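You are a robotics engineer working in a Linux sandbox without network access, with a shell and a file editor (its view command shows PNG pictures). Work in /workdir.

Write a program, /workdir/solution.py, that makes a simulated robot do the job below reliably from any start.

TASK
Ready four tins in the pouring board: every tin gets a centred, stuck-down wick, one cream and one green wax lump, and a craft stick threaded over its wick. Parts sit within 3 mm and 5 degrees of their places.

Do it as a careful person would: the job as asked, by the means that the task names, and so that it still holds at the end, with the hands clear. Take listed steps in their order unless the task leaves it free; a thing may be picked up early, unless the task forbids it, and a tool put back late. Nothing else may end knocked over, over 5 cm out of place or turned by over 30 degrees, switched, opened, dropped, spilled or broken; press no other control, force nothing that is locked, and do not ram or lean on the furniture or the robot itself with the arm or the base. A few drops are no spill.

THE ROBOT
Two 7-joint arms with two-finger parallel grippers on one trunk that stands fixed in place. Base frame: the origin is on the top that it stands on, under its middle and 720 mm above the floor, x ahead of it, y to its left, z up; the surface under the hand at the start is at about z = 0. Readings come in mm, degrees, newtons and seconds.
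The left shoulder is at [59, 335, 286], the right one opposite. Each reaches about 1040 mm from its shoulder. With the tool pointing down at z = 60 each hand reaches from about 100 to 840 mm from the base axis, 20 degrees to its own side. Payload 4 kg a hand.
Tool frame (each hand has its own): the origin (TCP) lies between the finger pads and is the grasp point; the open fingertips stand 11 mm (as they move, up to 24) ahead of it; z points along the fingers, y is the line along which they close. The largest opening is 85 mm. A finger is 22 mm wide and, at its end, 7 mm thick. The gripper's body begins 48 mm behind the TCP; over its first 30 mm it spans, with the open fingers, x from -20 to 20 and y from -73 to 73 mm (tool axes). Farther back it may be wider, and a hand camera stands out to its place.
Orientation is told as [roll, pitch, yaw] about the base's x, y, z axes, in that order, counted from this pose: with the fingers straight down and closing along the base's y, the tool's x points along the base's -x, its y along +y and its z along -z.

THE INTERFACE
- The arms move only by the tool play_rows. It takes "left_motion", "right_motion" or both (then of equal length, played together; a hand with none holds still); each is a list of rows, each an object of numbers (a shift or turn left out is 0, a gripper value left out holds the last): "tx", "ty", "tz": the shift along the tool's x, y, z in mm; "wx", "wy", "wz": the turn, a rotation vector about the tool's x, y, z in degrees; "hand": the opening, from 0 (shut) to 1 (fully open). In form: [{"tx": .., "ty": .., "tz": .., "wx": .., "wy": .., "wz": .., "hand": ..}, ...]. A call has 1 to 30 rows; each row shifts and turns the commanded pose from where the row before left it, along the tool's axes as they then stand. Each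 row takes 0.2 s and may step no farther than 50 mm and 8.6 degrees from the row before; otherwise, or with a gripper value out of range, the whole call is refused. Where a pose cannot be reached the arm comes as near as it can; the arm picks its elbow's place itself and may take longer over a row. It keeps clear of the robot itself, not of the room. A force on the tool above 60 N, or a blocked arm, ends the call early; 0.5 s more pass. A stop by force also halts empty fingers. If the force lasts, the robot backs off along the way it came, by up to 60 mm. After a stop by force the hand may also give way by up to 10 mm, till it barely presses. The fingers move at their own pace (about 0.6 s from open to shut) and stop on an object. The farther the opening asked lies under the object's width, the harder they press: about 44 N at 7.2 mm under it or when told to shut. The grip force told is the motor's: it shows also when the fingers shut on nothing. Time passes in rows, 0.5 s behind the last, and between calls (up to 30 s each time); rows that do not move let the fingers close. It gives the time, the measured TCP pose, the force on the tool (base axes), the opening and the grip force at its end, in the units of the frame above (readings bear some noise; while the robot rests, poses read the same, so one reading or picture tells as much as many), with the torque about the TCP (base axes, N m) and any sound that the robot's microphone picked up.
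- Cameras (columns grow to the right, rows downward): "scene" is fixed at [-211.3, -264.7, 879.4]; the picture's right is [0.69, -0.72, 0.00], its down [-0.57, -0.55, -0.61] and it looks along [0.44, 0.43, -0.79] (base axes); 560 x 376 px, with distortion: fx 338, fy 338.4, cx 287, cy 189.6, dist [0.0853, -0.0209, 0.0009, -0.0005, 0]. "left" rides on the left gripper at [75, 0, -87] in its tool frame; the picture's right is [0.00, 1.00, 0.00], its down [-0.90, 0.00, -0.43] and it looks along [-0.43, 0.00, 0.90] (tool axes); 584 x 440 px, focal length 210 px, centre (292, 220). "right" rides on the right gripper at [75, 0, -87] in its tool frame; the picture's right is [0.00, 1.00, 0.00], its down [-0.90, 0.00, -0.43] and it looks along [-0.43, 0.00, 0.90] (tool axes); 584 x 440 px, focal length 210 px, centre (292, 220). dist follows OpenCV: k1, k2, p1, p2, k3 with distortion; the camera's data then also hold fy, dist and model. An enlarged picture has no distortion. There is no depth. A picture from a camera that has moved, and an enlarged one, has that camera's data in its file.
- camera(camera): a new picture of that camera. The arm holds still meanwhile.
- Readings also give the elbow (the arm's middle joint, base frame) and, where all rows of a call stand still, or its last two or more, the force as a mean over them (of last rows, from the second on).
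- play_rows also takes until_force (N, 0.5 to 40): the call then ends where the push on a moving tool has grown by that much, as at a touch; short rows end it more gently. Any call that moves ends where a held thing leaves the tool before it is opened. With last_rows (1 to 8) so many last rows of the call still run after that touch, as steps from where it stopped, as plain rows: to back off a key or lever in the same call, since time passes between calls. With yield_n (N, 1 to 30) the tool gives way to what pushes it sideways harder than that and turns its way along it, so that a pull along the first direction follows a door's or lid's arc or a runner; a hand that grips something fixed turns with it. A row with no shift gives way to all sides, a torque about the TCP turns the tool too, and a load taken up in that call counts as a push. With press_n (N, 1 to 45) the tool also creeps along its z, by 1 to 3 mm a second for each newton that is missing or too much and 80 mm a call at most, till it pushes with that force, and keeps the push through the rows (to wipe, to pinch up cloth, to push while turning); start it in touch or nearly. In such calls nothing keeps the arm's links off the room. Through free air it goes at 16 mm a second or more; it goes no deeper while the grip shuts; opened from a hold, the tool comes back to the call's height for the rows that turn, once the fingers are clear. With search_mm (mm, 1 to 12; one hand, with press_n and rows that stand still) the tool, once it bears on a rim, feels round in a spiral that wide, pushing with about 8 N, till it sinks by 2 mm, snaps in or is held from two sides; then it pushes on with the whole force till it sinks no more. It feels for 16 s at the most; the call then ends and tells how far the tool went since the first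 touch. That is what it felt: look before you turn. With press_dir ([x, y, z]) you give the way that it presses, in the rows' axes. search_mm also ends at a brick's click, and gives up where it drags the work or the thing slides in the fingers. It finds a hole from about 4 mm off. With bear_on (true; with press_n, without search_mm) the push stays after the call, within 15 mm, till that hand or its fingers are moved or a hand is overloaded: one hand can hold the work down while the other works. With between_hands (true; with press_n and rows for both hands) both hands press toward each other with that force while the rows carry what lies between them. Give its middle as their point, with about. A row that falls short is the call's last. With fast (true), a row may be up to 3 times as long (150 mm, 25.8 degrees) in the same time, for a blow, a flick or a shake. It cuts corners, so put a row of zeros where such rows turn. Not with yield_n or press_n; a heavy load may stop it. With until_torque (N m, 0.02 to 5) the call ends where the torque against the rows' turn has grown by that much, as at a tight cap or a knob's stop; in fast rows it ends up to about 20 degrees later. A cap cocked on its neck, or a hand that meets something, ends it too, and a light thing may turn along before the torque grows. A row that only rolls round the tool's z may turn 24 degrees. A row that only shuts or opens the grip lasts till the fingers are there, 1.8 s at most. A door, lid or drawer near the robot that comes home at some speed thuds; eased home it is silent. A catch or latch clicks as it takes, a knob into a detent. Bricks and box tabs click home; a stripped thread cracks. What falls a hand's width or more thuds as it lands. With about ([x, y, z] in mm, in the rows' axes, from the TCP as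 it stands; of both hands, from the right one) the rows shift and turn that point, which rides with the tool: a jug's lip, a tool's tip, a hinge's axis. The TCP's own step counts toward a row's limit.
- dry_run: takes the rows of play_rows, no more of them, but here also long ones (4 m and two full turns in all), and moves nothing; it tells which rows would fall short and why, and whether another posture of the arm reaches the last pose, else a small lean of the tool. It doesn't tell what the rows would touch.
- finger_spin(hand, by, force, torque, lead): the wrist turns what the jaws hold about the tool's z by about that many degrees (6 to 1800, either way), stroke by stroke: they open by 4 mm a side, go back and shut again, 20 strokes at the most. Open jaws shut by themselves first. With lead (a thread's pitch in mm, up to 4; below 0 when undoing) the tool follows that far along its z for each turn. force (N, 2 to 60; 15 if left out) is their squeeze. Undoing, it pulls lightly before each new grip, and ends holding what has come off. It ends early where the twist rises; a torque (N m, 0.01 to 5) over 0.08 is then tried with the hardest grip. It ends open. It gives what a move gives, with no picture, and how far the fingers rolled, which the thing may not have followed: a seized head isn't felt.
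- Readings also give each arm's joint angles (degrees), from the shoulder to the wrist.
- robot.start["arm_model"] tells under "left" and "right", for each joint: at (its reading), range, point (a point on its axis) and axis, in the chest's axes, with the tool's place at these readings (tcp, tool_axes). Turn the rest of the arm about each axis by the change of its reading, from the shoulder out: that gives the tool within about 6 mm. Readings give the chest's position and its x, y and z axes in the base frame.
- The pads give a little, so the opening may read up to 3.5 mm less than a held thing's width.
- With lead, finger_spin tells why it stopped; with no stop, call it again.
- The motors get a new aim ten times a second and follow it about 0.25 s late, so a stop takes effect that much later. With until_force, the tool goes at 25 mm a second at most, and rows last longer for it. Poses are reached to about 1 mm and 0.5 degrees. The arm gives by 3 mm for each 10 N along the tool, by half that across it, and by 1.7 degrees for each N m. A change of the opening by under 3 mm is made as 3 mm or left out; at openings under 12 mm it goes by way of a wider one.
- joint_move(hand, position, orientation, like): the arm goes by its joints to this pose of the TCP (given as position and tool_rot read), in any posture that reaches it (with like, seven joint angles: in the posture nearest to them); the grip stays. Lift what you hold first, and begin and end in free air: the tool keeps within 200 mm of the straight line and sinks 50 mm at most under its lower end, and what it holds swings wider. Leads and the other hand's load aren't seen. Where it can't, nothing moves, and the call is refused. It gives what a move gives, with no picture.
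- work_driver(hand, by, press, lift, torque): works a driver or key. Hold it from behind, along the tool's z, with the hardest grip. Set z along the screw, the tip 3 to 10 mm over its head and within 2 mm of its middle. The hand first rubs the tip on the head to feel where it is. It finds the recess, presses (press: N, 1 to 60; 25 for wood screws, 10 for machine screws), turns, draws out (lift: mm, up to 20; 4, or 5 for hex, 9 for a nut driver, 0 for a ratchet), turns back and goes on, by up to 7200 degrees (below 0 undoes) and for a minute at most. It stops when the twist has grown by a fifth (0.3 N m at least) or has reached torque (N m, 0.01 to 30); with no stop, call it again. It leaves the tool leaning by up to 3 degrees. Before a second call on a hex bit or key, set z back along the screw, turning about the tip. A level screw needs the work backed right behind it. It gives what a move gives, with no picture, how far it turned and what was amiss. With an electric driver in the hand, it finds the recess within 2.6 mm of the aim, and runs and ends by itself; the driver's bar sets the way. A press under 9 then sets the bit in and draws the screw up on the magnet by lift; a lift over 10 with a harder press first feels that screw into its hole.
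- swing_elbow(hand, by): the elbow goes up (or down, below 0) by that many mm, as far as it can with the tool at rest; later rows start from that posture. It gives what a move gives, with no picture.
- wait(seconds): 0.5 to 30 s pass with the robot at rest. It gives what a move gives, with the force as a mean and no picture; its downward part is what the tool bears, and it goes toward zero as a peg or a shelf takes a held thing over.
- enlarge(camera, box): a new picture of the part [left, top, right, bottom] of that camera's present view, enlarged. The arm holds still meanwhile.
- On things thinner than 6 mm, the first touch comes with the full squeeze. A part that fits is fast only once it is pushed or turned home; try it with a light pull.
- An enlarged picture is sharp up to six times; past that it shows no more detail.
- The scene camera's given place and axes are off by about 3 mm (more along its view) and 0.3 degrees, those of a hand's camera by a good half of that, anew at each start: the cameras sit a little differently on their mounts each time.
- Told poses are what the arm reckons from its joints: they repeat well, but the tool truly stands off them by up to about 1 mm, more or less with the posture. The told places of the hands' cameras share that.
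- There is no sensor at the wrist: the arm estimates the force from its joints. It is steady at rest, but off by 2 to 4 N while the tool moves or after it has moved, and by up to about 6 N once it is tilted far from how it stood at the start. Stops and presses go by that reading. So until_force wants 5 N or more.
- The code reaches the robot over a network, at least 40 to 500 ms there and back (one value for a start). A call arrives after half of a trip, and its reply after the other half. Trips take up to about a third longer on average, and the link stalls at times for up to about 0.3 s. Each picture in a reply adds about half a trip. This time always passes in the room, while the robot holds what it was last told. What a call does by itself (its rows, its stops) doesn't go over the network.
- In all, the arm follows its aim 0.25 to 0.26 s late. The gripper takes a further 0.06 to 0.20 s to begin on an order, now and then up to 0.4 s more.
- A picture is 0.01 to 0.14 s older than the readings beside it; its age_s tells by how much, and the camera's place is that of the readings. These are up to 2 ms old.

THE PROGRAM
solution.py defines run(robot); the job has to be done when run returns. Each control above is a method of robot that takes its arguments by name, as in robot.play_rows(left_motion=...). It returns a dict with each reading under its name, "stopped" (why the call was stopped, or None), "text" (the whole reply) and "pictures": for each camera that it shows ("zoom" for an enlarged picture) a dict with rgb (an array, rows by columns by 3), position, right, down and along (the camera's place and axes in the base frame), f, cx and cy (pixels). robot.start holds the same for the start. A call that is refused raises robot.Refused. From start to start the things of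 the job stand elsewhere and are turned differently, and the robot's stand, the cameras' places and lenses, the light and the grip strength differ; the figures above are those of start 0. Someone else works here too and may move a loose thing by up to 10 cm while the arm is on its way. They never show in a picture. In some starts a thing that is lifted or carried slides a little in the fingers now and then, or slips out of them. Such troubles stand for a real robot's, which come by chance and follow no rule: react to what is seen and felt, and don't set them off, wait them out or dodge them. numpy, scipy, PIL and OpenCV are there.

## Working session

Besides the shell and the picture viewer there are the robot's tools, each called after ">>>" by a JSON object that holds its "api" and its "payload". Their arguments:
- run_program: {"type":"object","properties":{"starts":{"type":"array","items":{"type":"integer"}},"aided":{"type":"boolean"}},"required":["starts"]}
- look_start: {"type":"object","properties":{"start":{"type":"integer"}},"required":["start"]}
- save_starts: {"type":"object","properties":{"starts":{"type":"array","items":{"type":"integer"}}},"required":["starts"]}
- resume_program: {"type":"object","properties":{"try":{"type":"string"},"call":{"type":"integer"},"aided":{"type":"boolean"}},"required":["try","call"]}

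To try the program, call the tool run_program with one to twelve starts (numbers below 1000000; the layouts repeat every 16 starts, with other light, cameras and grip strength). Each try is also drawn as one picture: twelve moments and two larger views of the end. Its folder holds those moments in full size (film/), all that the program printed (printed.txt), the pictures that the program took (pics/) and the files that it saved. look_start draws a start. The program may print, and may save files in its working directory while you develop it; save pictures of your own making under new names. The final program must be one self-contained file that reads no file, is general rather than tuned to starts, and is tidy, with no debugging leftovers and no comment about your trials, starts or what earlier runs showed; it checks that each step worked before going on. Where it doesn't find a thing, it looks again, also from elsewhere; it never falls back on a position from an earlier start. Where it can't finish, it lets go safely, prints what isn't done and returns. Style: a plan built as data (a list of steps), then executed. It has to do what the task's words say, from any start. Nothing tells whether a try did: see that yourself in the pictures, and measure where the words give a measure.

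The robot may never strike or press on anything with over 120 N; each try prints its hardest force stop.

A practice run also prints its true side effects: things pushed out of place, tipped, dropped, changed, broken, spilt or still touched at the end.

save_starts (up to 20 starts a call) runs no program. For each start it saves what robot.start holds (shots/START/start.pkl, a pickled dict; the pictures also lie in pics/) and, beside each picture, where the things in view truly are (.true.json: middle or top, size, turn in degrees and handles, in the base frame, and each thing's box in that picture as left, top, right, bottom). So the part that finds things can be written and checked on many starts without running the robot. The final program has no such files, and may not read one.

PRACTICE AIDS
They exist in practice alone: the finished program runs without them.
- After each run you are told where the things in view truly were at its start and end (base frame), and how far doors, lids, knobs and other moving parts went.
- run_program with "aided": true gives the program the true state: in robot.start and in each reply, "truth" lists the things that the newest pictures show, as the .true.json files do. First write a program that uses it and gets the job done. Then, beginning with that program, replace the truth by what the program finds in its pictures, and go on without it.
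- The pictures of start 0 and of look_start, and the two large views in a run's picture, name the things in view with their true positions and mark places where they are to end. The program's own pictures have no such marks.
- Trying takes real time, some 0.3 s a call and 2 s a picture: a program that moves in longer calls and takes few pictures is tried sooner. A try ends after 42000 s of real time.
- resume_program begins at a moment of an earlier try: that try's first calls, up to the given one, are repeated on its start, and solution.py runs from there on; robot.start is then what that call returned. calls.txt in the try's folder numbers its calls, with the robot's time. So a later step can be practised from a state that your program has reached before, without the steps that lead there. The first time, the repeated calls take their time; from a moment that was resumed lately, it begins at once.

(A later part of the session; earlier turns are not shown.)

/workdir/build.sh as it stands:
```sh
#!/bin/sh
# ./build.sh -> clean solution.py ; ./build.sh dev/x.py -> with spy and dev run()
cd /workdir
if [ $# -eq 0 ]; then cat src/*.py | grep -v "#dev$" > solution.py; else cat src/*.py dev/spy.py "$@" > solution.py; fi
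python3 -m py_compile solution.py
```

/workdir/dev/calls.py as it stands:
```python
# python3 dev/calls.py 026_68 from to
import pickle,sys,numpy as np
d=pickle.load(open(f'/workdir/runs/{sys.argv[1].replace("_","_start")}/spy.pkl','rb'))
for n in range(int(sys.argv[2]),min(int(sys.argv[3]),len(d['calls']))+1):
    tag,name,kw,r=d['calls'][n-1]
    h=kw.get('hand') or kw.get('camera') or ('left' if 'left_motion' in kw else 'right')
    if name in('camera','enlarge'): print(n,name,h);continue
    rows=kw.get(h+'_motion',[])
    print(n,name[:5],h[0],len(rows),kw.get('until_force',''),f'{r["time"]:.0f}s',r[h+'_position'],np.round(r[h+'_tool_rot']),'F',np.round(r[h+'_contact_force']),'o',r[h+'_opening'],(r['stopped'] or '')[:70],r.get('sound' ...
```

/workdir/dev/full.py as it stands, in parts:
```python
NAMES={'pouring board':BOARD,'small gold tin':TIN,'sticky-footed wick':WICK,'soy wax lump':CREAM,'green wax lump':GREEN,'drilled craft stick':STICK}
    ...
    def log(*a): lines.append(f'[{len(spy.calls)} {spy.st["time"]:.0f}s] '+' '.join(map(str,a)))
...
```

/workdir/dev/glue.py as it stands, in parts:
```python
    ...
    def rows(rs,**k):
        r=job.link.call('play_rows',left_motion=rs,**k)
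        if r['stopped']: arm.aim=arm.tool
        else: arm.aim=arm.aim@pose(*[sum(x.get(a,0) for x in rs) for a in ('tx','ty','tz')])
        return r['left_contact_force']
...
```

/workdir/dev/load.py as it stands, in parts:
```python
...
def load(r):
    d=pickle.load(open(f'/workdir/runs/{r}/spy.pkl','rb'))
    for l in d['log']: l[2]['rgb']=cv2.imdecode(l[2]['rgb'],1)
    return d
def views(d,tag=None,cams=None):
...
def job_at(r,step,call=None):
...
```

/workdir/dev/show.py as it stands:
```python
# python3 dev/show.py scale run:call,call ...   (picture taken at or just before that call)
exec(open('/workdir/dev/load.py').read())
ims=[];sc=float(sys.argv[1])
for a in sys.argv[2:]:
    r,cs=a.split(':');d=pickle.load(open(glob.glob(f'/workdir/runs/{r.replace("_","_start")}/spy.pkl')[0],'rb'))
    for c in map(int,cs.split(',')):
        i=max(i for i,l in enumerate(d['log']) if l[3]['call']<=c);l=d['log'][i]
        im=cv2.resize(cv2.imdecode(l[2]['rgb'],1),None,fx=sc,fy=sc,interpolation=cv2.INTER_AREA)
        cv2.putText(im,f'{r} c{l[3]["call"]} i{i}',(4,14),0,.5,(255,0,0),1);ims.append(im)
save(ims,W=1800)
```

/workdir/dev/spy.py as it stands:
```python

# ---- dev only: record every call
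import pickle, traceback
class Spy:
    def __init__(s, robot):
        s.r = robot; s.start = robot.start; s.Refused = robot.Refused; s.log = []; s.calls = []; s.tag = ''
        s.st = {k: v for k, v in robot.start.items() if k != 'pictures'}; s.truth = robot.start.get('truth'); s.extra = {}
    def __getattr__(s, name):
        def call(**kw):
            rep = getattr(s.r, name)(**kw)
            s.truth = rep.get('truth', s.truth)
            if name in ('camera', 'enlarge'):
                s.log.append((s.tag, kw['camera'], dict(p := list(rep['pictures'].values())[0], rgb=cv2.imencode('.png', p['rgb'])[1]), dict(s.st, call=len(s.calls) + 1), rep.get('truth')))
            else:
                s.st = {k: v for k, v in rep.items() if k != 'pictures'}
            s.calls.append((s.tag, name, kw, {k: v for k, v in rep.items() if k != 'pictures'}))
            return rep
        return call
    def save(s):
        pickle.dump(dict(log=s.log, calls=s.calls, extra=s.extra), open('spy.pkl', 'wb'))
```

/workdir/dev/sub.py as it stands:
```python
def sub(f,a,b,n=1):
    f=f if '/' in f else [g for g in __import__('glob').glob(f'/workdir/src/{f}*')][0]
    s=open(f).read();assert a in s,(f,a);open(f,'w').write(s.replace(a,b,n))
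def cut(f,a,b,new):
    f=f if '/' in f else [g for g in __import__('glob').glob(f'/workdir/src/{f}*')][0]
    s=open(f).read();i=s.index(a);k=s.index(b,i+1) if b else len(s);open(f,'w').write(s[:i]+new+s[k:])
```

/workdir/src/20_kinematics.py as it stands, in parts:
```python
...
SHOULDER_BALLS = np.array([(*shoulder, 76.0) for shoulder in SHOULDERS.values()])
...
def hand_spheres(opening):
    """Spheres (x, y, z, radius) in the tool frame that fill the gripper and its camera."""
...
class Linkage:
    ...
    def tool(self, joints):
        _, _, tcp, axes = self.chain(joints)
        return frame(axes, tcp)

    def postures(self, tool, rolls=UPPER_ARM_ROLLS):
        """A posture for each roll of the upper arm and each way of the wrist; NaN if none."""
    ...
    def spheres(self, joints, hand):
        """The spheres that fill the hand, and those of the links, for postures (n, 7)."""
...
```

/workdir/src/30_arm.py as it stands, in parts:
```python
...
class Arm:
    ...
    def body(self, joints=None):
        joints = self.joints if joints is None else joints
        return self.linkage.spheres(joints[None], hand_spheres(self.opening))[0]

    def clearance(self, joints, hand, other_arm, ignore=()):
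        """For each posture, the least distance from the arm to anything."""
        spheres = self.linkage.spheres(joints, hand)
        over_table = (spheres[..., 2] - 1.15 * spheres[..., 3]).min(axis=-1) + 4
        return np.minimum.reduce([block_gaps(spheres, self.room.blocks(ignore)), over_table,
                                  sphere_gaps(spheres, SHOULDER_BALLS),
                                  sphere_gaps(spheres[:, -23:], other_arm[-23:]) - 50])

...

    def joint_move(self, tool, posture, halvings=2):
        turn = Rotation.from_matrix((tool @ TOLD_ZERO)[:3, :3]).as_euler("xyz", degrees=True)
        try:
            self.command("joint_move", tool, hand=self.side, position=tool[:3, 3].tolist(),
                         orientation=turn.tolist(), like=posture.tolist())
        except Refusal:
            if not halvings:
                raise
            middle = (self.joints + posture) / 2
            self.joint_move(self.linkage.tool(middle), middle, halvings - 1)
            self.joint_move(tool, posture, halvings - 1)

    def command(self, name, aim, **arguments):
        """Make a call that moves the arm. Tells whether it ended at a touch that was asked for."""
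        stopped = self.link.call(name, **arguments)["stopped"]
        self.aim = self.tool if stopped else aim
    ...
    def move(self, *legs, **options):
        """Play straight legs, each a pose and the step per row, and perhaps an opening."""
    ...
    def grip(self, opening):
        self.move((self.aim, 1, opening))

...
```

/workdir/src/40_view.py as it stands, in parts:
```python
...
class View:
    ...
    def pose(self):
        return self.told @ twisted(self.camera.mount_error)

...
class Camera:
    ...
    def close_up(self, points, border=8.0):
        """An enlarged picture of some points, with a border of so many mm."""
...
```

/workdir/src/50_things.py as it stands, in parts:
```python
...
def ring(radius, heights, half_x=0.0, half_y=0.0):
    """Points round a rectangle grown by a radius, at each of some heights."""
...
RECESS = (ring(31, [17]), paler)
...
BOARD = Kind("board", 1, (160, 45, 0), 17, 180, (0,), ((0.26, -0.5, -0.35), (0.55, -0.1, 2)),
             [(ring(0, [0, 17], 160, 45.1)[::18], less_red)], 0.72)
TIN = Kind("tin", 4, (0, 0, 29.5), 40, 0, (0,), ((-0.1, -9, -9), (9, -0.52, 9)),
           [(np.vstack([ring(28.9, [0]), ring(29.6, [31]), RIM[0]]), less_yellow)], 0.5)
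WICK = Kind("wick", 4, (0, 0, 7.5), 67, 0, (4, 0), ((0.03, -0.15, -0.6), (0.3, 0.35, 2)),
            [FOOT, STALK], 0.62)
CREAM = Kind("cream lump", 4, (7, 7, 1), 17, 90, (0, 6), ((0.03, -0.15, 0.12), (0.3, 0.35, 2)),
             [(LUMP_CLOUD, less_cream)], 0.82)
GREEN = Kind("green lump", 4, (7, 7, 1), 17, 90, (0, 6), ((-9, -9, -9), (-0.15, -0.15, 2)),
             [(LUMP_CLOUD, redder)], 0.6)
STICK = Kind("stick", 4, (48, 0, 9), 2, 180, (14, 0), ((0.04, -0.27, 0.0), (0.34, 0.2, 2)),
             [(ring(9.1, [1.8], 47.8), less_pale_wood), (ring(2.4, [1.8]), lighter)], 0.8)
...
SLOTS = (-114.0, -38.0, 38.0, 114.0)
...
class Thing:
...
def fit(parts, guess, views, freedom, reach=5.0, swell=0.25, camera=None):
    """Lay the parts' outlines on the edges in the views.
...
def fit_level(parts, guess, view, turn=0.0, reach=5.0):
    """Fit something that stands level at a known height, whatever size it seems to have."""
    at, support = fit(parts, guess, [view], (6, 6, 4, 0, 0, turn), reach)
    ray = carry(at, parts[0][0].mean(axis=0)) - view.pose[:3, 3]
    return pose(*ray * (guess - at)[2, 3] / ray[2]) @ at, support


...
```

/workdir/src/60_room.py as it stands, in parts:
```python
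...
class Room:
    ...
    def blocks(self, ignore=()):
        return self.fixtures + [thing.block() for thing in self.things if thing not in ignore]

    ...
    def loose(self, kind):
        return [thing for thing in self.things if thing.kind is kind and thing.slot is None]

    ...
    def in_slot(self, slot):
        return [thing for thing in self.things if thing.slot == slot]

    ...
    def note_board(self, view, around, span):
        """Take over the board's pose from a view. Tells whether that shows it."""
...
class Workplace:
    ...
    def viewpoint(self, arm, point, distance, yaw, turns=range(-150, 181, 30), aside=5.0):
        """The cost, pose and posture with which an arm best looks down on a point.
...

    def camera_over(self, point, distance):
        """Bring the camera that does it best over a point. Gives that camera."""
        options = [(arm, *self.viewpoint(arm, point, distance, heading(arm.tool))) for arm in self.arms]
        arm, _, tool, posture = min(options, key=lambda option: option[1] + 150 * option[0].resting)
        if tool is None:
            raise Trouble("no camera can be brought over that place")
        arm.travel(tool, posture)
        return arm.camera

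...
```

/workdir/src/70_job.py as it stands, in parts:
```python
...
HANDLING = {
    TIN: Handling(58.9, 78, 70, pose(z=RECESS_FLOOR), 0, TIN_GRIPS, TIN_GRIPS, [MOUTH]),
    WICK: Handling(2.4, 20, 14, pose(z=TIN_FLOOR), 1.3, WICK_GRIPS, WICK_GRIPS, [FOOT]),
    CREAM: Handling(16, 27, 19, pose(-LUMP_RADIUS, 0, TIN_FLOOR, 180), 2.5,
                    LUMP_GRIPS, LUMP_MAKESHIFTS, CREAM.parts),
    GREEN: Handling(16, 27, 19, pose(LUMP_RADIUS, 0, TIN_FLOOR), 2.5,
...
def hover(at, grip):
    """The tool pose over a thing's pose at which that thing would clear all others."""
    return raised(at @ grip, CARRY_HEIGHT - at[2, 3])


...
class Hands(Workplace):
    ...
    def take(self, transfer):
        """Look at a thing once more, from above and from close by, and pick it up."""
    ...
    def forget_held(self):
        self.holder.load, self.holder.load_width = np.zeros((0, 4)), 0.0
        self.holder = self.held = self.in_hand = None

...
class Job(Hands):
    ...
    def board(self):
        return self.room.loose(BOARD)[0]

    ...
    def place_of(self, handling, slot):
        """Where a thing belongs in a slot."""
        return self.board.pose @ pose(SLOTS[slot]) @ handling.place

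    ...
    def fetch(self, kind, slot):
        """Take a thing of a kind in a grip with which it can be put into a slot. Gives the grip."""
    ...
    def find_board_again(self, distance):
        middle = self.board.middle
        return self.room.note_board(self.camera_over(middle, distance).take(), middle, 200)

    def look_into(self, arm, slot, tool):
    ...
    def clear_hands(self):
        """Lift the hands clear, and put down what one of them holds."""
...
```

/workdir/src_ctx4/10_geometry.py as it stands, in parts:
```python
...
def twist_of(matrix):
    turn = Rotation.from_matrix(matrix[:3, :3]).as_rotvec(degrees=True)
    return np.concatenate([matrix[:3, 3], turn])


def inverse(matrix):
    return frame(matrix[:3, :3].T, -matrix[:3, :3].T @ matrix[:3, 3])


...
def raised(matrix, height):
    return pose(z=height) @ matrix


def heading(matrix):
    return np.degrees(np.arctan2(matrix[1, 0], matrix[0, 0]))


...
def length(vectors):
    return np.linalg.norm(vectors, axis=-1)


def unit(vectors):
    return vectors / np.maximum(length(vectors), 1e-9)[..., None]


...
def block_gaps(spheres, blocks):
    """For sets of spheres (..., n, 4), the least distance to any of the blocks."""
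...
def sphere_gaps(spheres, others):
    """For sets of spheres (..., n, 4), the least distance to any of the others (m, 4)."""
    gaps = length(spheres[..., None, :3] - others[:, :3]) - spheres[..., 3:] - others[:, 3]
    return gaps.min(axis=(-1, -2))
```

```bash
cd /workdir && cat > /tmp/a.py <<'E'
exec(open('/workdir/dev/load.py').read())
j=job_at('036_start82',13);arm=j.arms[1];h=HANDLING[CREAM]
print(j.arms[0].rest,arm.rest)
for K in (CREAM,GREEN):
  h=HANDLING[K]
  for g in h.grips:
    at=j.place_of(h,0)@pose(yaw=g.turns[0])
    way=[hover(at,g.tool),at@g.tool]
    Q=np.stack([arm.linkage.postures(t) for t in way],1)
    for q in Q[:3]:
        if np.isfinite(q).all():
            s=arm.linkage.spheres(q,hand_spheres(19));o=arm.partner.body(arm.partner.rest)
            print(K.name,q[0],block_gaps(s,j.room.fixtures),sphere_gaps(s,SHOULDER_BALLS),sphere_gaps(s[:,-23:],o[-23:])-50,block_gaps(s,j.room.blocks(j.room.in_slot(0)+[j.board])))
        else: print(K.name,q[0])
j=job_at('036_start92',16)
print([(t.kind.name,twist_of(t.pose)) for t in j.room.loose(CREAM)])
E
python3 /tmp/a.py; grep -n -A12 'tin 1, set in$' runs/036_start92/log.txt | cut -c1-160|head -24;  grep -A22 'tin 4, stick$' runs/036_start85/log.txt | cut -c1-160; python3 dev/calls.py 036_85 617 640 | cut -c1-200
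```

```text
[-98.21  -6.75   0.    86.56   0.   100.19  29.9 ] [  9.85  -6.75   0.    86.56   0.   100.19 -10.  ]
cream lump [ 77.77  52.96   0.    56.71   0.    70.33 150.69] [28.45 28.45] [ 1.49 13.44] [-19.55   4.98] [28.45 28.45]
cream lump [ 86.06  53.56  20.    57.27 -16.85  71.65 160.04] [-12.27 -15.9 ] [ 1.49 13.44] [-21.66  -1.89] [-12.27 -15.9 ]
cream lump [ 69.71  54.68 -20.    56.15  17.1   71.65 141.33] [28.45 28.45] [ 1.49 13.44] [-19.55  13.28] [28.45 28.45]
cream lump [ 77.77  52.96   0.    56.71   0.    70.33 -29.31] [30.99 30.99] [15.   13.44] [-19.55   4.98] [30.99 30.99]
cream lump [ 86.06  53.56  20.    57.27 -16.85  71.65 -19.96] [-12.27 -15.9 ] [15.   13.44] [-21.66  -1.89] [-12.27 -15.9 ]
cream lump [ 69.71  54.68 -20.    56.15  17.1   71.65 -38.67] [30.99 30.99] [15.   13.44] [-19.55  13.28] [30.99 30.99]
green lump [ 77.44  53.97   0.    54.55   0.    71.48 -28.99] [33.66 33.67] [18.11 16.59] [-15.56   6.87] [33.66 31.87]
green lump [ 85.45  54.54  20.    55.12 -16.96  72.77 -19.91] [ -7.99 -12.74] [18.11 16.59] [-20.17  -0.55] [ -7.99 -12.74]
green lump [ 69.68  55.66 -20.    54.    17.2   72.77 -38.06] [35.48 35.48] [18.11 16.59] [-15.56  15.11] [35.48 31.87]
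green lump [ 77.44  53.97   0.    54.55   0.    71.48 151.01] [29.07 29.07] [ 2.11 16.59] [-15.56   6.87] [29.07 29.07]
green lump [ 85.45  54.54  20.    55.12 -16.96  72.77 160.09] [ -7.99 -12.74] [ 2.11 16.59] [-20.17  -0.55] [ -7.99 -12.74]
green lump [ 69.68  55.66 -20.    54.    17.2   72.77 141.94] [29.07 29.07] [ 2.11 16.59] [-15.56  15.11] [29.07 29.07]
[('cream lump', array([ 75.02, 403.75,   0.  ,   0.  ,   0.  ,  25.31]))]
3:[45 128s] 01 tin 1, set in
4-[62 162s]   measure 2 True [432.1 196.7   0.    0.    0.    0. ] [93 95 12]
5-[67 168s]   took right cost 142 grip 0.0 open 58.4 inhand [ 0.3 -0.   0.2 -0.1 -0.1 -0.1]
6-[79 184s] !! tin 1, set in: the board is not where it was seen
7-[82 191s]   let go [579.1 -90.6   0.    0.2   0.1 135.3]
8-[91 200s]   measure 2 True [579.5 -90.6   0.    0.    0.  135.3] [91 90 10]
9-[96 207s]   took right cost 20 grip 0.0 open 58.4 inhand [ 0.4 -0.   0.2  0.1  0.  -0.1]
10-[98 209s]   board [399.6  31.2   5. ] [100  97]
11-[100 210s]   hold [-0. -0. -0.] 0.87
12-[102 215s]   let go [ -0.3  -0.3   6.5  -0.2   0.3 179.8]
13-[106 219s]   board [399.6  31.1   5. ] [100  88]
14-[106 219s] 02 tin 1, pressed home
15-[109 222s]   board [399.7  30.9   5. ] [100  87]
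[610 1163s] 28 tin 4, stick
[617 1175s]   measure 2 True [329.9  11.4  14.    0.    0.  131.8] [98 97 31]
[622 1185s]   took left cost 75 grip 0 open 18.0 inhand [-0.2 -0.  -0.7 -0.1 -0.1  0.2]
[623 1187s] !! tin 4, stick: it slipped out of the fingers
[627 1191s]   found [1, 4, 4, 4, 4, 4]
[634 1204s]   measure 2 True [459.8 131.8   0.    0.    0.  124.7] [98 97 52]
[637 1209s] !! tin 4, stick: the fingers met something beside the stick
[645 1221s]   measure 2 True [459.9 131.7   0.    0.    0.  124.6] [ 99 100  47]
[648 1226s] !! tin 4, stick: the fingers met something beside the stick
[656 1238s]   measure 2 True [459.6 131.8   0.    0.    0.  124.6] [67 96 87]
[659 1243s] !! tin 4, stick: the fingers met something beside the stick
[667 1255s]   measure 2 True [459.8 131.6   0.    0.    0.  124.7] [97 96 35]
[670 1260s] !! tin 4, stick: the fingers met something beside the stick
[678 1272s]   measure 2 True [460.  131.8   0.    0.    0.  124.6] [99 98 32]
[681 1277s] !! tin 4, stick: the fingers met something beside the stick
[689 1289s]   measure 2 True [459.8 131.7   0.    0.    0.  124.7] [99 98 40]
[692 1294s] !! tin 4, stick: the fingers met something beside the stick
[700 1306s]   measure 2 True [459.7 131.8   0.    0.    0.  124.6] [98 97 44]
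[703 1311s] !! tin 4, stick: the fingers met something beside the stick
[703 1311s] FAILED tin 4, stick
[703 1311s] 29 tin 1, wick secured
[706 1318s]   board [451.9 384.1  30.9] [79 79]
[706 1318s]   inspected [-0.1  0.8  0.3] 0.98
[709 1322s]   board [451.9 384.3  30.9] [83 79]
[718 1338s]   board [452.2 384.3  30.8] [82 77]
[718 1338s]   inspected [-0.1  0.8  0.3] 0.96
[718 1338s] 30 tin 2, wick secured
[720 1340s]   board [452.1 383.9  30.9] [74 78]
[720 1340s]   inspected [-0.9  0.2  0.1] 0.97
[723 1344s]   board [452.2 384.1  30.8] [73 77]
[732 1360s]   board [452.3 384.2  30.9] [81 77]
[732 1360s]   inspected [-0.9  0.2  0.1] 0.97
[732 1360s] 31 tin 3, wick secured
[734 1363s]   board [452.3 383.8  30.9] [82 77]
[734 1363s]   inspected [-0.5  0.4 -0.2] 0.96
[737 1367s]   board [452.2 383.8  30.9] [82 77]
[746 1382s]   board [452.3 383.8  30.9] [81 77]
[746 1382s]   inspected [-0.5  0.4 -0.2] 0.97
[746 1382s] 32 tin 4, wick secured
[746 1382s] FAILED tin 4, wick secured
[763 1446s]   board [452.  384.   30.8] [81 77]
[765 1448s]   board [452.1 383.8  30.7] [74 78]
617 enlarge left
618 play_ l 1  1177s [327.2, 14.0, 47.3] [ -0.  -0. 132.] F [-0. -0.  0.] o 29.5  
619 play_ l 3 9 1179s [327.3, 14.5, 35.4] [ -0.  -0. 132.] F [-0.  1.  2.] o 29.5  
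620 play_ l 1  1181s [327.5, 14.2, 35.8] [ -0.  -0. 132.] F [-1.  1.  4.] o 18.0  
621 enlarge left
622 play_ l 8  1185s [327.0, 15.1, 115.2] [ -0.  -0. 132.] F [-0.  1.  1.] o 18.0  
623 joint l 0  1187s [445.1, 126.7, 120.2] [  0.  -0. 129.] F [ 0.  2. -0.] o 10.3 stopped (left hand): the held thing left the tool; the commanded pose  
624 play_ l 2  1189s [443.3, 122.8, 135.1] [  0.   0. 129.] F [ 0. -0.  1.] o 10.3  
625 joint l 0  1191s [296.3, 53.0, 212.0] [  0.   0. 129.] F [ 1. -1.  1.] o 10.3  
626 enlarge left
627 enlarge left
628 play_ l 1  1194s [296.7, 53.0, 211.9] [  0.   0. 129.] F [ 1. -1.  1.] o 29.5  
629 joint l 0  1197s [417.1, 194.7, 130.9] [  0.   0. 124.] F [ 1. -0.  1.] o 29.5  
630 camera left
631 enlarge left
632 joint l 0  1202s [457.4, 135.8, 116.5] [  0.   0. 124.] F [-0. -0.  1.] o 29.5  
633 play_ l 5  1204s [457.7, 135.6, 33.7] [  0.   0. 124.] F [1. 2. 1.] o 29.5  
634 enlarge left
635 play_ l 1  1205s [457.6, 135.7, 34.2] [  0.   0. 124.] F [1. 2. 1.] o 29.5  
636 play_ l 2 9 1207s [457.7, 136.0, 28.5] [  0.   0. 124.] F [-0.  0.  3.] o 29.5  
637 play_ l 9 6.0 1209s [457.8, 136.3, 28.6] [  0.   0. 124.] F [ 0. -0.  0.] o 29.5 stopped in row 5 (left hand): the force on the tool changed by as much 
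638 play_ l 9  1212s [457.9, 134.8, 134.5] [  0.   0. 124.] F [ 0. -0.  1.] o 29.5  
639 play_ l 1  1213s [457.9, 134.9, 134.4] [  0.   0. 124.] F [ 0. -0.  1.] o 29.5  
640 joint l 0  1215s [417.3, 193.8, 131.6] [  0.   0. 124.] F [ 1. -1.  1.] o 29.5  
```

```bash
cd /workdir && python3 dev/show.py 0.8 036_85:630,631,634 036_92:69,71,73; python3 dev/calls.py 036_92 67 79 | cut -c1-120
```

```text
67 play_ r 8  168s [431.9, 196.2, 131.8] [ -0.   0. -15.] F [1. 0. 1.] o 58.4  
68 joint r 0  170s [379.3, 30.1, 132.8] [ 0. -0.  5.] F [-0. -0. -0.] o 58.4  
69 enlarge right
70 joint r 0  172s [466.1, 37.7, 221.3] [ 0. -0.  5.] F [-0.  0.  0.] o 58.4  
71 camera right
72 joint r 0  174s [378.4, 29.9, 132.4] [ 0. -0.  5.] F [0. 1. 0.] o 58.4  
73 enlarge right
74 joint r 0  177s [457.8, 36.7, 321.1] [ 0. -0.  5.] F [0. 1. 2.] o 58.4  
75 camera right
76 joint r 0  180s [379.1, 29.9, 132.1] [ 0. -0.  5.] F [ 1. -1.  2.] o 58.4  
77 enlarge right
78 joint r 0  184s [451.3, 36.5, 391.2] [ 0. -0.  5.] F [ 1.  1. -0.] o 58.4  
79 camera right
```

View /workdir/pics/m.png

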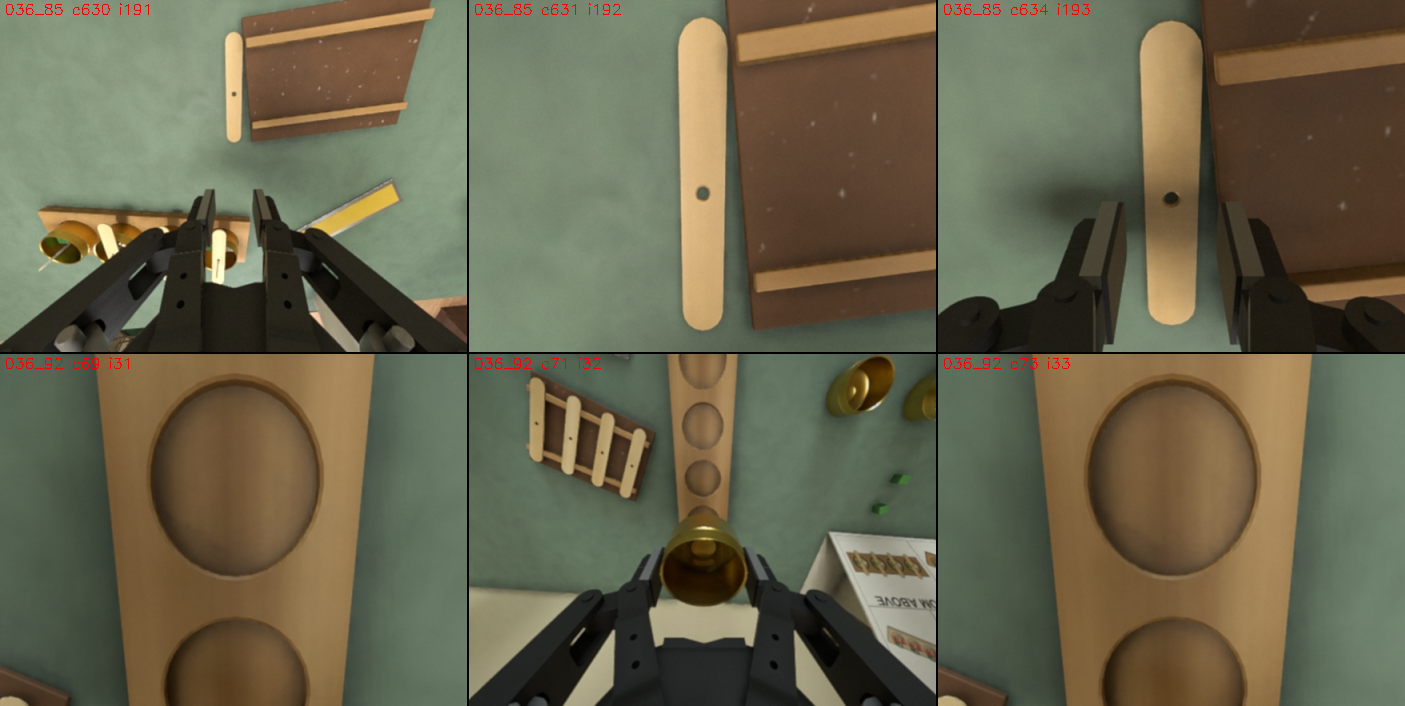

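```bash
cd /workdir && cat > /tmp/a.py <<'E'
exec(open('/workdir/dev/load.py').read())
d=load('036_start92');j=job_at('036_start92',1);B=j.board.pose;print(twist_of(B))
for v in views(d,[31,33,35]):
    seat=pose(SLOTS[0],0,0)
    e,es=fit(BOARD.parts,B,[v],(4,4,3,0,0,3),7);g=raised(e,-e[2,3])@seat
    at,s=fit_level([RECESS],g,v,reach=10)
    print(twist_of(e),es,twist_of(inverse(g)@at),s)
    at,s=fit([RECESS],g,[v],(6,6,4,0,0,0),10);print(twist_of(at@inverse(seat)),s)
    for r in (3,5,7):
      at,s=fit([RECESS],g,[v],(6,6,4,0,0,0),r);print(r,twist_of(at@inverse(seat)),s)
E
python3 /tmp/a.py; python3 dev/calls.py 036_87 157 163 | cut -c1-170; grep -A8 'tin 4, set in$' runs/036_start87/log.txt | cut -c1-150
```

```text
[417.65  33.52   0.14   0.     0.     5.14]
[416.99  32.62   0.91   0.     0.     4.96] 0.63 [-1.03 -0.24  0.    0.    0.    0.  ] 0.05416666666666667
[415.99  32.29   0.68   0.     0.     4.96] 0.05416666666666667
3 [416.26  32.03  -1.68   0.     0.     4.96] 0.05
5 [416.19  31.95  -1.53   0.     0.     4.96] 0.04583333333333333
7 [415.98  31.92  -0.52   0.     0.     4.96] 0.05
[417.96  32.73   0.91   0.     0.     4.99] 0.6363636363636364 [-2.34  0.02  0.    0.    0.    0.  ] 0.058333333333333334
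[415.61  32.55  -1.14   0.     0.     4.99] 0.058333333333333334
3 [417.66  32.83  -2.93   0.     0.     4.99] 0.0375
5 [415.86  32.36  -3.74   0.     0.     4.99] 0.041666666666666664
7 [416.17  32.69  -4.87   0.     0.     4.99] 0.058333333333333334
[416.82  32.69   1.09   0.     0.     5.  ] 0.63 [-1.4   0.06  0.    0.    0.    0.  ] 0.05416666666666667
[415.43  32.63   0.77   0.     0.     5.  ] 0.05416666666666667
3 [416.01  32.4   -3.08   0.     0.     5.  ] 0.05416666666666667
5 [415.76  32.05  -1.4    0.     0.     5.  ] 0.058333333333333334
7 [415.85  32.41  -1.69   0.     0.     5.  ] 0.05416666666666667
157 play_ l 5 9 238s [584.3, 464.2, 36.5] [  0.   0. 105.] F [-0.  1.  1.] o 78.8  
158 play_ l 1  240s [584.5, 464.4, 37.5] [  0.   0. 105.] F [-0.  1.  2.] o 58.7  
159 enlarge left
160 play_ l 8  242s [583.9, 464.2, 131.3] [  0.   0. 105.] F [ 1. -1.  0.] o 58.7  
161 joint l 0  244s [468.7, 237.9, 133.8] [-0. -0. 99.] F [-1. -1. -0.] o 51.5 stopped (left hand): the held thing left the tool; the commanded pose  
162 joint l 0  247s [576.0, 512.7, 212.3] [-0. -0. 99.] F [-0. -2. -1.] o 51.5  
163 enlarge left
[148 228s] 07 tin 4, set in
[155 236s]   measure 2 True [584.3 464.4   0.    0.    0.    0. ] [96 92 37]
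[160 242s]   took left cost 43 grip 0.0 open 58.7 inhand [-0.1 -0.  -0.4  0.   0.1  0.2]
[161 244s] !! tin 4, set in: it slipped out of the fingers
[170 253s]   found [1, 4, 4, 5, 4, 5]
[177 262s]   measure 2 True [545.1 234.1  -0.    0.    0.    0. ] [93 85 27]
[182 268s]   took left cost 64 grip 0.0 open 58.3 inhand [ 0.1 -0.   0.8 -0.  -0.1  0.1]
[184 270s]   board [514.   52.9 142.6] [100 100]
[186 272s]   hold [ 0. -0.  0.] 0.99
```

```bash
cd /workdir
cat > /tmp/e.py <<'E'
exec(open('dev/sub.py').read())
sub('30','other_arm[-23:]) - 50]','other_arm[-23:]) - 20]')
sub('30','''    def joint_move(self, tool, posture, halvings=2):
''','''    def joint_move(self, tool, posture, halvings=2):
        """Go by the joints; parts of the way that are refused, as near the robot, go by rows."""
''')
sub('30','''            if not halvings:
                raise
            middle = (self.joints + posture) / 2
            self.joint_move(self.linkage.tool(middle), middle, halvings - 1)
            self.joint_move(tool, posture, halvings - 1)
''','''            middle = (self.joints + posture) / 2
            if halvings:
                self.joint_move(self.linkage.tool(middle), middle, halvings - 1)
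                self.joint_move(tool, posture, halvings - 1)
            else:
                self.move((self.linkage.tool(middle), 15), (tool, 15))
''')
sub('60','''    def camera_over(self, point, distance):
        """Bring the camera that does it best over a point. Gives that camera."""
        options = [(arm, *self.viewpoint(arm, point, distance, heading(arm.tool))) for arm in self.arms]
''','''    def camera_over(self, point, distance, *turned):
        """Bring the camera that does it best over a point. Gives that camera."""
        options = [(arm, *self.viewpoint(arm, point, distance, *turned or [heading(arm.tool)]))
                   for arm in self.arms]
''')
sub('70','''        middle = self.board.middle
        return self.room.note_board(self.camera_over(middle, distance).take(), middle, 200)
''','''        """Look at the board so that it lies across the picture. Tells whether it was seen."""
        middle, across = self.board.middle, (60, 90, 120, -60, -90, -120)
        camera = self.camera_over(middle, distance, heading(self.board.pose), across)
        return self.room.note_board(camera.take(), middle, 200)
''')
E
python3 /tmp/e.py
python3 - <<'E'
import pickle
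d=pickle.load(open('/workdir/runs/036_start85/spy.pkl','rb'))
print(d['log'][192][4])
E
cat > dev/drops.py <<'E'
LAST=1
def after(job,spy,log):
    rng=np.random.default_rng(int(abs(job.board.pose[0,3])*100));rec=[];spy.extra['drops']=rec
    N={v:k for k,v in NAMES.items()}
    for kind in (WICK,STICK,TIN,CREAM,GREEN):
        for slot in range(2 if kind.period==90 else 4):
            spy.tag='fetch'
            try:
                try: grip=job.fetch(kind,slot)
                except Moved: job.clear_hands();grip=job.fetch(kind,slot)
                arm=job.holder;a=arm.aim;b=job.place_of(HANDLING[kind],slot)[:3,3]-a[:3,3];b[2]=0
                u=unit(b);s=rng.uniform(0,max(10,length(b)-170));step=rng.uniform(10,30)
                job.forget_held()
                try: arm.move((pose(*u*s)@raised(a,8),step),(pose(*u*(s+3*step))@raised(a,12),step,HANDLING[kind].open_to))
                except Trouble as t: log('!!',t);arm.grip(HANDLING[kind].open_to)
                p=arm.tool[:3,3]*[1,1,0];spy.tag='wide'
                cam=job.camera_over(p,300);cam.take()
                T=[t for t in spy.truth if t['name']==N[kind] and all(length((t['centre']-o.middle)[:2])>9 for o in job.room.things if o.kind is kind) and all(length((np.array(t['centre'])-r['centre']))>9 for r in rec)]
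                if not T: log('drop',kind.name,'not seen');continue
                t=dict(min(T,key=lambda t:length(t['centre']-p)),i=len(spy.log));rec.append(t)
                log('drop',kind.name,np.round(t['centre']),'tilt',t.get('tilt'),'dist',round(length((t['centre']-p)[:2])))
                spy.tag='half'
                for left in (30,262): cam.take([left,15,left+292,235])
                c=np.array(t['centre'],float);cam=job.camera_over(c,215);spy.tag='close'
                cam.close_up(c+ring(max(kind.footprint[0]+kind.footprint[2],kind.height/2)+3,[0]))
                job.room.things.append(Thing(CREAM if kind is not TIN else TIN,pose(*c[:2]),slot=7)) if kind is TIN else 0
                job.room.refuted.append(Thing(kind,pose(*c[:2])))
            except Trouble as t:
                log('!!',kind.name,t)
                with suppress(Trouble): job.clear_hands()
E
./build.sh dev/full.py dev/drops.py
```

```text
[{'name': 'pouring board', 'centre': [454.0, 385.0, 9.0], 'size': [320.0, 90.0, 17.0], 'yaw': 31.0, 'tilt': 0, 'foot_top_z': [0.0, 17.0]}, {'name': 'small gold tin', 'centre': [356.0, 326.0, 28.0], 'size': [59.0, 59.0, 40.0], 'yaw': -123.0, 'tilt': 0, 'foot_top_z': [8.0, 48.0]}, {'name': 'sticky-footed wick', 'centre': [486.0, 404.0, 44.0], 'size': [15.0, 15.0, 67.0], 'yaw': -32.0, 'tilt': 0, 'foot_top_z': [11.0, 78.0]}, {'name': 'soy wax lump', 'centre': [471.0, 395.0, 19.0], 'size': [16.0, 16.0, 17.0], 'yaw': 121.0, 'tilt': 0, 'foot_top_z': [11.0, 28.0]}, {'name': 'green wax lump', 'centre': [565.0, 452.0, 20.0], 'size': [16.0, 16.0, 17.0], 'yaw': -150.0, 'tilt': 0, 'foot_top_z': [11.0, 28.0]}, {'name': 'drilled craft stick', 'centre': [486.0, 404.0, 49.0], 'size': [18.0, 114.0, 2.0], 'yaw': -149.0, 'tilt': 0, 'foot_top_z': [48.0, 50.0]}, {'name':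 'small gold tin', 'centre': [486.0, 404.0, 28.0], 'size': [59.0, 59.0, 40.0], 'yaw': -111.0, 'tilt': 0, 'foot_top_z': [8.0, 48.0]}, {'name': 'sticky-footed wick', 'centre': [551.0, 443.0, 45.0], 'size': [15.0, 15.0, 67.0], 'yaw': -55.0, 'tilt': 0, 'foot_top_z': [11.0, 78.0]}, {'name': 'soy wax lump', 'centre': [341.0, 317.0, 20.0], 'size': [16.0, 16.0, 17.0], 'yaw': -149.0, 'tilt': 0, 'foot_top_z': [11.0, 28.0]}, {'name': 'green wax lump', 'centre': [436.0, 374.0, 20.0], 'size': [16.0, 16.0, 17.0], 'yaw': -149.0, 'tilt': 0, 'foot_top_z': [11.0, 28.0]}, {'name': 'drilled craft stick', 'centre': [421.0, 364.0, 49.0], 'size': [18.0, 114.0, 2.0], 'yaw': -149.0, 'tilt': 0, 'foot_top_z': [48.0, 50.0]}, {'name': 'small gold tin', 'centre': [421.0, 365.0, 28.0], 'size': [59.0, 59.0, 40.0], 'yaw': 13.0, 'tilt': 0, 'foot_top_z': [8.0, 48.0]}, {'name': 'sticky-footed wick', 'centre': [421.0, 365.0, 45.0], 'size': [15.0, 15.0, 67.0], 'yaw': 11.0, 'tilt': 0, 'foot_top_z': [11.0, 78.0]}, {'name': 'soy wax lump', 'centre': [536.0, 435.0, 20.0], 'size': [16.0, 16.0, 17.0], 'yaw': -59.0, 'tilt': 0, 'foot_top_z': [11.0, 28.0]}, {'name': 'green wax lump', 'centre': [370.0, 335.0, 20.0], 'size': [16.0, 16.0, 17.0], 'yaw': -149.0, 'tilt': 0, 'foot_top_z': [11.0, 28.0]}, {'name': 'drilled craft stick', 'centre': [355.0, 326.0, 49.0], 'size': [18.0, 114.0, 2.0], 'yaw': -149.0, 'tilt': 0, 'foot_top_z': [48.0, 50.0]}]
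```

>>> {"api": "run_program", "payload": {"starts": [97,102,104,109], "aided": true}}

```text
start 97: the program ran to its end; ended at 553 s after 319 calls; force stops 0; side effects: none; picture: runs/037_start97/film.png
truly, at the start (base frame, mm): pouring board middle [393.0, 220.0, 9.0], turned -30.0 degrees; small gold tin middle [798.0, 402.0, 20.0], turned -14.0 degrees; sticky-footed wick middle [205.0, 207.0, 37.0], turned -72.0 degrees; soy wax lump middle [424.0, 455.0, 9.0], turned -88.0 degrees; green wax lump middle [600.0, 423.0, 9.0], turned -163.0 degrees; drilled craft stick middle [324.0, 69.0, 15.0], turned -129.0 degrees; small gold tin middle [612.0, 534.0, 20.0], turned -9.0 degrees; sticky-footed wick middle [162.0, 193.0, 37.0], turned -72.0 degrees; soy wax lump middle [587.0, 687.0, 9.0], turned -123.0 degrees; green wax lump middle [713.0, 527.0, 15.0], turned 174.0 degrees; drilled craft stick middle [294.0, 32.0, 15.0], turned -129.0 degrees; small gold tin middle [616.0, 307.0, 20.0], turned -87.0 degrees; sticky-footed wick middle [118.0, 179.0, 37.0], turned -72.0 degrees; soy wax lump middle [493.0, 536.0, 9.0], turned -170.0 degrees; green wax lump middle [767.0, 513.0, 15.0], turned -26.0 degrees; drilled craft stick middle [263.0, -5.0, 15.0], turned -129.0 degrees
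truly, at the end (base frame, mm): pouring board middle [393.0, 220.0, 9.0], turned -30.0 degrees; small gold tin middle [798.0, 402.0, 20.0], turned -14.0 degrees; sticky-footed wick middle [283.0, 193.0, 34.0], turned -67.0 degrees; soy wax lump middle [420.0, 459.0, 9.0], turned -82.0 degrees; green wax lump middle [600.0, 423.0, 9.0], turned -163.0 degrees; drilled craft stick middle [325.0, 70.0, 15.0], turned -129.0 degrees; small gold tin middle [465.0, 421.0, 20.0], turned -141.0 degrees; sticky-footed wick middle [170.0, 194.0, 37.0], turned -64.0 degrees; soy wax lump middle [587.0, 687.0, 9.0], turned -123.0 degrees; drilled craft stick middle [293.0, 31.0, 15.0], turned -129.0 degrees; small gold tin middle [552.0, 327.0, 20.0], turned -157.0 degrees; sticky-footed wick middle [216.0, 171.0, 6.0], turned -138.0 degrees; soy wax lump middle [493.0, 536.0, 9.0], turned -170.0 degrees; green wax lump middle [767.0, 513.0, 15.0], turned -26.0 degrees; drilled craft stick middle [265.0, 19.0, 15.0], turned -124.0 degrees; small gold tin middle [486.0, 357.0, 20.0], turned -52.0 degrees

start 102: the program ran to its end; ended at 509 s after 286 calls; force stops 0; side effects: none; picture: runs/037_start102/film.png
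truly, at the start (base frame, mm): pouring board middle [270.0, 11.0, 9.0], turned -79.0 degrees; small gold tin middle [351.0, 556.0, 20.0], turned -33.0 degrees; drilled craft stick middle [357.0, -262.0, 15.0], turned -53.0 degrees; small gold tin middle [543.0, -42.0, 20.0], turned -69.0 degrees; sticky-footed wick middle [193.0, -271.0, 37.0], turned 29.0 degrees; soy wax lump middle [441.0, -7.0, 9.0], turned -113.0 degrees; drilled craft stick middle [386.0, -301.0, 15.0], turned -53.0 degrees; small gold tin middle [375.0, 284.0, 20.0], turned 117.0 degrees; sticky-footed wick middle [215.0, -312.0, 37.0], turned 29.0 degrees; soy wax lump middle [488.0, 370.0, 9.0], turned 19.0 degrees; drilled craft stick middle [415.0, -339.0, 15.0], turned -53.0 degrees; small gold tin middle [571.0, 60.0, 20.0], turned 164.0 degrees; sticky-footed wick middle [237.0, -352.0, 37.0], turned 29.0 degrees; green wax lump middle [387.0, 480.0, 9.0], turned -177.0 degrees; drilled craft stick middle [443.0, -378.0, 15.0], turned -53.0 degrees; tin batch leaflet middle [629.0, 410.0, 133.0], turned -90.0 degrees
truly, at the end (base frame, mm):

start 104: the program ran to its end; ended at 538 s after 321 calls; force stops 0; side effects: none; picture: runs/037_start104/film.png
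truly, at the start (base frame, mm): pouring board middle [319.0, 97.0, 9.0], turned -95.0 degrees; small gold tin middle [452.0, 45.0, 20.0], turned -40.0 degrees; sticky-footed wick middle [174.0, -101.0, 37.0], turned 8.0 degrees; soy wax lump middle [420.0, 234.0, 9.0], turned -162.0 degrees; green wax lump middle [276.0, 426.0, 9.0], turned 99.0 degrees; drilled craft stick middle [407.0, -132.0, 15.0], turned -92.0 degrees; small gold tin middle [199.0, 351.0, 20.0], turned -171.0 degrees; sticky-footed wick middle [180.0, -147.0, 37.0], turned 8.0 degrees; soy wax lump middle [547.0, 218.0, 9.0], turned -37.0 degrees; green wax lump middle [485.0, 411.0, 9.0], turned -91.0 degrees; drilled craft stick middle [406.0, -180.0, 15.0], turned -92.0 degrees; small gold tin middle [155.0, 587.0, 20.0], turned -3.0 degrees; sticky-footed wick middle [187.0, -192.0, 37.0], turned 8.0 degrees; soy wax lump middle [76.0, 148.0, 9.0], turned -147.0 degrees; green wax lump middle [346.0, 405.0, 9.0], turned 172.0 degrees; drilled craft stick middle [404.0, -228.0, 15.0], turned -92.0 degrees
truly, at the end (base frame, mm): pouring board middle [319.0, 97.0, 9.0], turned -95.0 degrees; small gold tin middle [461.0, 124.0, 20.0], turned -36.0 degrees; sticky-footed wick middle [183.0, -97.0, 37.0], turned 10.0 degrees; soy wax lump middle [420.0, 234.0, 9.0], turned -162.0 degrees; green wax lump middle [276.0, 426.0, 9.0], turned 99.0 degrees; drilled craft stick middle [400.0, -117.0, 15.0], turned -93.0 degrees; small gold tin middle [166.0, 255.0, 20.0], turned 112.0 degrees; sticky-footed wick middle [239.0, 24.0, 4.0], turned 5.0 degrees; soy wax lump middle [547.0, 218.0, 9.0], turned -37.0 degrees; green wax lump middle [485.0, 411.0, 9.0], turned -91.0 degrees; drilled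 craft stick middle [389.0, -129.0, 16.0], turned -95.0 degrees; small gold tin middle [144.0, 384.0, 20.0], turned -36.0 degrees; sticky-footed wick middle [221.0, -122.0, 34.0], turned 6.0 degrees; soy wax lump middle [76.0, 148.0, 9.0], turned -147.0 degrees; green wax lump middle [346.0, 405.0, 9.0], turned 172.0 degrees; drilled craft stick middle [347.0, -264.0, 12.0], turned 124.0 degrees

start 109: the program ran to its end; ended at 395 s after 266 calls; force stops 0; side effects: none; picture: runs/037_start109/film.png
truly, at the start (base frame, mm): pouring board middle [427.0, 279.0, 9.0], turned -18.0 degrees; small gold tin middle [66.0, 669.0, 20.0], turned -115.0 degrees; sticky-footed wick middle [244.0, 102.0, 37.0], turned -20.0 degrees; green wax lump middle [454.0, 854.0, 9.0], turned 22.0 degrees; drilled craft stick middle [367.0, 49.0, 15.0], turned -72.0 degrees; small gold tin middle [175.0, 326.0, 20.0], turned -52.0 degrees; sticky-footed wick middle [228.0, 59.0, 37.0], turned -20.0 degrees; soy wax lump middle [321.0, 713.0, 15.0], turned -128.0 degrees; green wax lump middle [322.0, 579.0, 9.0], turned 88.0 degrees; drilled craft stick middle [381.0, 3.0, 15.0], turned -72.0 degrees; small gold tin middle [439.0, 506.0, 20.0], turned -20.0 degrees; sticky-footed wick middle [212.0, 16.0, 37.0], turned -20.0 degrees; soy wax lump middle [351.0, 438.0, 9.0], turned -13.0 degrees; green wax lump middle [353.0, 475.0, 9.0], turned -51.0 degrees; drilled craft stick middle [396.0, -43.0, 15.0], turned -72.0 degrees; small gold tin middle [252.0, 826.0, 20.0], turned 4.0 degrees
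truly, at the end (base frame, mm): pouring board middle [427.0, 279.0, 9.0], turned -18.0 degrees; small gold tin middle [203.0, 447.0, 30.0], turned 152.0 degrees; sticky-footed wick middle [274.0, 164.0, 4.0], turned -19.0 degrees; green wax lump middle [454.0, 854.0, 9.0], turned 22.0 degrees; drilled craft stick middle [342.0, 111.0, 2.0], turned 100.0 degrees; small gold tin middle [184.0, 298.0, 20.0], turned -58.0 degrees; sticky-footed wick middle [211.0, 164.0, 4.0], turned 77.0 degrees; soy wax lump middle [321.0, 713.0, 15.0], turned -128.0 degrees; green wax lump middle [322.0, 579.0, 9.0], turned 88.0 degrees; drilled craft stick middle [417.0, 90.0, 6.0], turned 100.0 degrees; small gold tin middle [456.0, 465.0, 20.0], turned -24.0 degrees; sticky-footed wick middle [270.0, 75.0, 34.0], turned -24.0 degrees; soy wax lump middle [351.0, 438.0, 9.0], turned -13.0 degrees; green wax lump middle [353.0, 475.0, 9.0], turned -51.0 degrees; drilled craft stick middle [421.0, 95.0, 1.0], turned -80.0 degrees; sticky-footed wick middle [341.0, 30.0, 7.0], turned 18.0 degrees
```

```bash
cd /workdir && for d in runs/037*; do echo $d; grep -E 'drop|!!' $d/log.txt | sed -E 's/ [0-9]+s\]/]/; s/drop //; s/\. +/ /g' | cut -c1-90 | tr '\n' ';'; echo; done
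cat > /tmp/a.py <<'E'
exec(open('/workdir/dev/load.py').read())
ims=[]
for r in sorted(glob.glob('/workdir/runs/037*')):
    d=load(r[14:])
    for t in d['extra']['drops']:
        if t['tilt']>3 and t['i']+2<len(d['log']) and d['log'][t['i']+2][0]=='close':
            im=cv2.resize(d['log'][t['i']+2][2]['rgb'],None,fx=.45,fy=.45,interpolation=cv2.INTER_AREA);cv2.putText(im,f"{r[-3:]} {t['i']} t{t['tilt']}",(2,12),0,.45,(255,0,0));ims.append(im)
while len(ims)%6: ims.append(ims[0]*0)
cv2.imwrite('/workdir/pics/m.png',np.vstack([np.hstack(ims[i:i+6]) for i in range(0,len(ims),6)])[...,::-1])
E
python3 /tmp/a.py
```

```text
runs/037_start102
[67] wick [ 228 -288 37.] tilt 4 dist 65;[87] wick [ 207 -228 34.] tilt 0 dist 51;[106] wick [ 194 -160 34.] tilt 0 dist 60;[125] wick not seen;[140] stick [ 312 -197 1.] tilt 0 dist 17;[159] stick [ 371 -255 15.] tilt 0 dist 48;[191] stick [ 392 -255 16.] tilt 172 dist 49;[210] stick not seen;[225] tin [439 -60 20.] tilt 0 dist 28;[244] tin [350 335 24.] tilt 172 dist 149;[263] tin not seen;[282] tin [323 390 26.] tilt 0 dist 72;[286] !! cream lump no arm reaches that recess;[286] !! cream lump no arm reaches that recess;[286] !! green lump no arm reaches that recess;[286] !! green lump no arm reaches that recess;
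runs/037_start104
[114] wick [183 -97 37.] tilt 0 dist 55;[134] wick [ 221 -122 34.] tilt 0 dist 44;[153] wick [239 24 4.] tilt 95 dist 30;[169] !! wick it slipped out of the fingers;[185] stick [ 400 -117 15.] tilt 0 dist 29;[204] stick [ 389 -129 16.] tilt 10 dist 64;[223] stick [ 354 -255 13.] tilt 164 dist 111;[242] stick [ 347 -264 12.] tilt 166 dist 82;[261] tin [461 124 20.] tilt 0 dist 144;[280] tin not seen;[296] tin [144 384 20.] tilt 180 dist 92;[316] tin [166 255 20.] tilt 180 dist 93;[321] !! cream lump no arm reaches that recess;[321] !! cream lump no arm reaches that recess;[321] !! green lump no arm reaches that recess;[321] !! green lump no arm reaches that recess;
runs/037_start109
[64] wick not seen;[79] wick [270 75 34.] tilt 0 dist 36;[98] wick [274 164 4.] tilt 95 dist 23;[117] wick [211 164 4.] tilt 95 dist 56;[136] stick [422 73 16.] tilt 16 dist 37;[155] stick [421 95 1.] tilt 0 dist 32;[174] stick not seen;[189] stick [342 111 2.] tilt 173 dist 22;[208] tin [456 465 20.] tilt 0 dist 27;[227] tin not seen;[242] tin [203 447 30.] tilt 90 dist 53;[262] tin [184 298 20.] tilt 0 dist 45;[266] !! cream lump no arm reaches that recess;[266] !! cream lump no arm reaches that recess;[266] !! green lump no arm reaches that recess;[266] !! green lump no arm reaches that recess;
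runs/037_start97
[85] wick [283 193 34.] tilt 0 dist 69;[104] wick [171 193 37.] tilt 0 dist 40;[124] wick [216 171 6.] tilt 99 dist 35;[143] wick not seen;[158] stick not seen;[177] stick [265 19 15.] tilt 0 dist 46;[200] !! stick the fingers missed the stick;[213] !! stick the stick is not where it was seen;[228] tin [552 327 20.] tilt 180 dist 86;[281] tin [494 358 20.] tilt 0 dist 77;[300] tin not seen;[315] tin [465 421 20.] tilt 180 dist 89;[319] !! cream lump no arm reaches that recess;[319] !! cream lump no arm reaches that recess;[319] !! green lump no arm reaches that recess;[319] !! green lump no arm reaches that recess;
```

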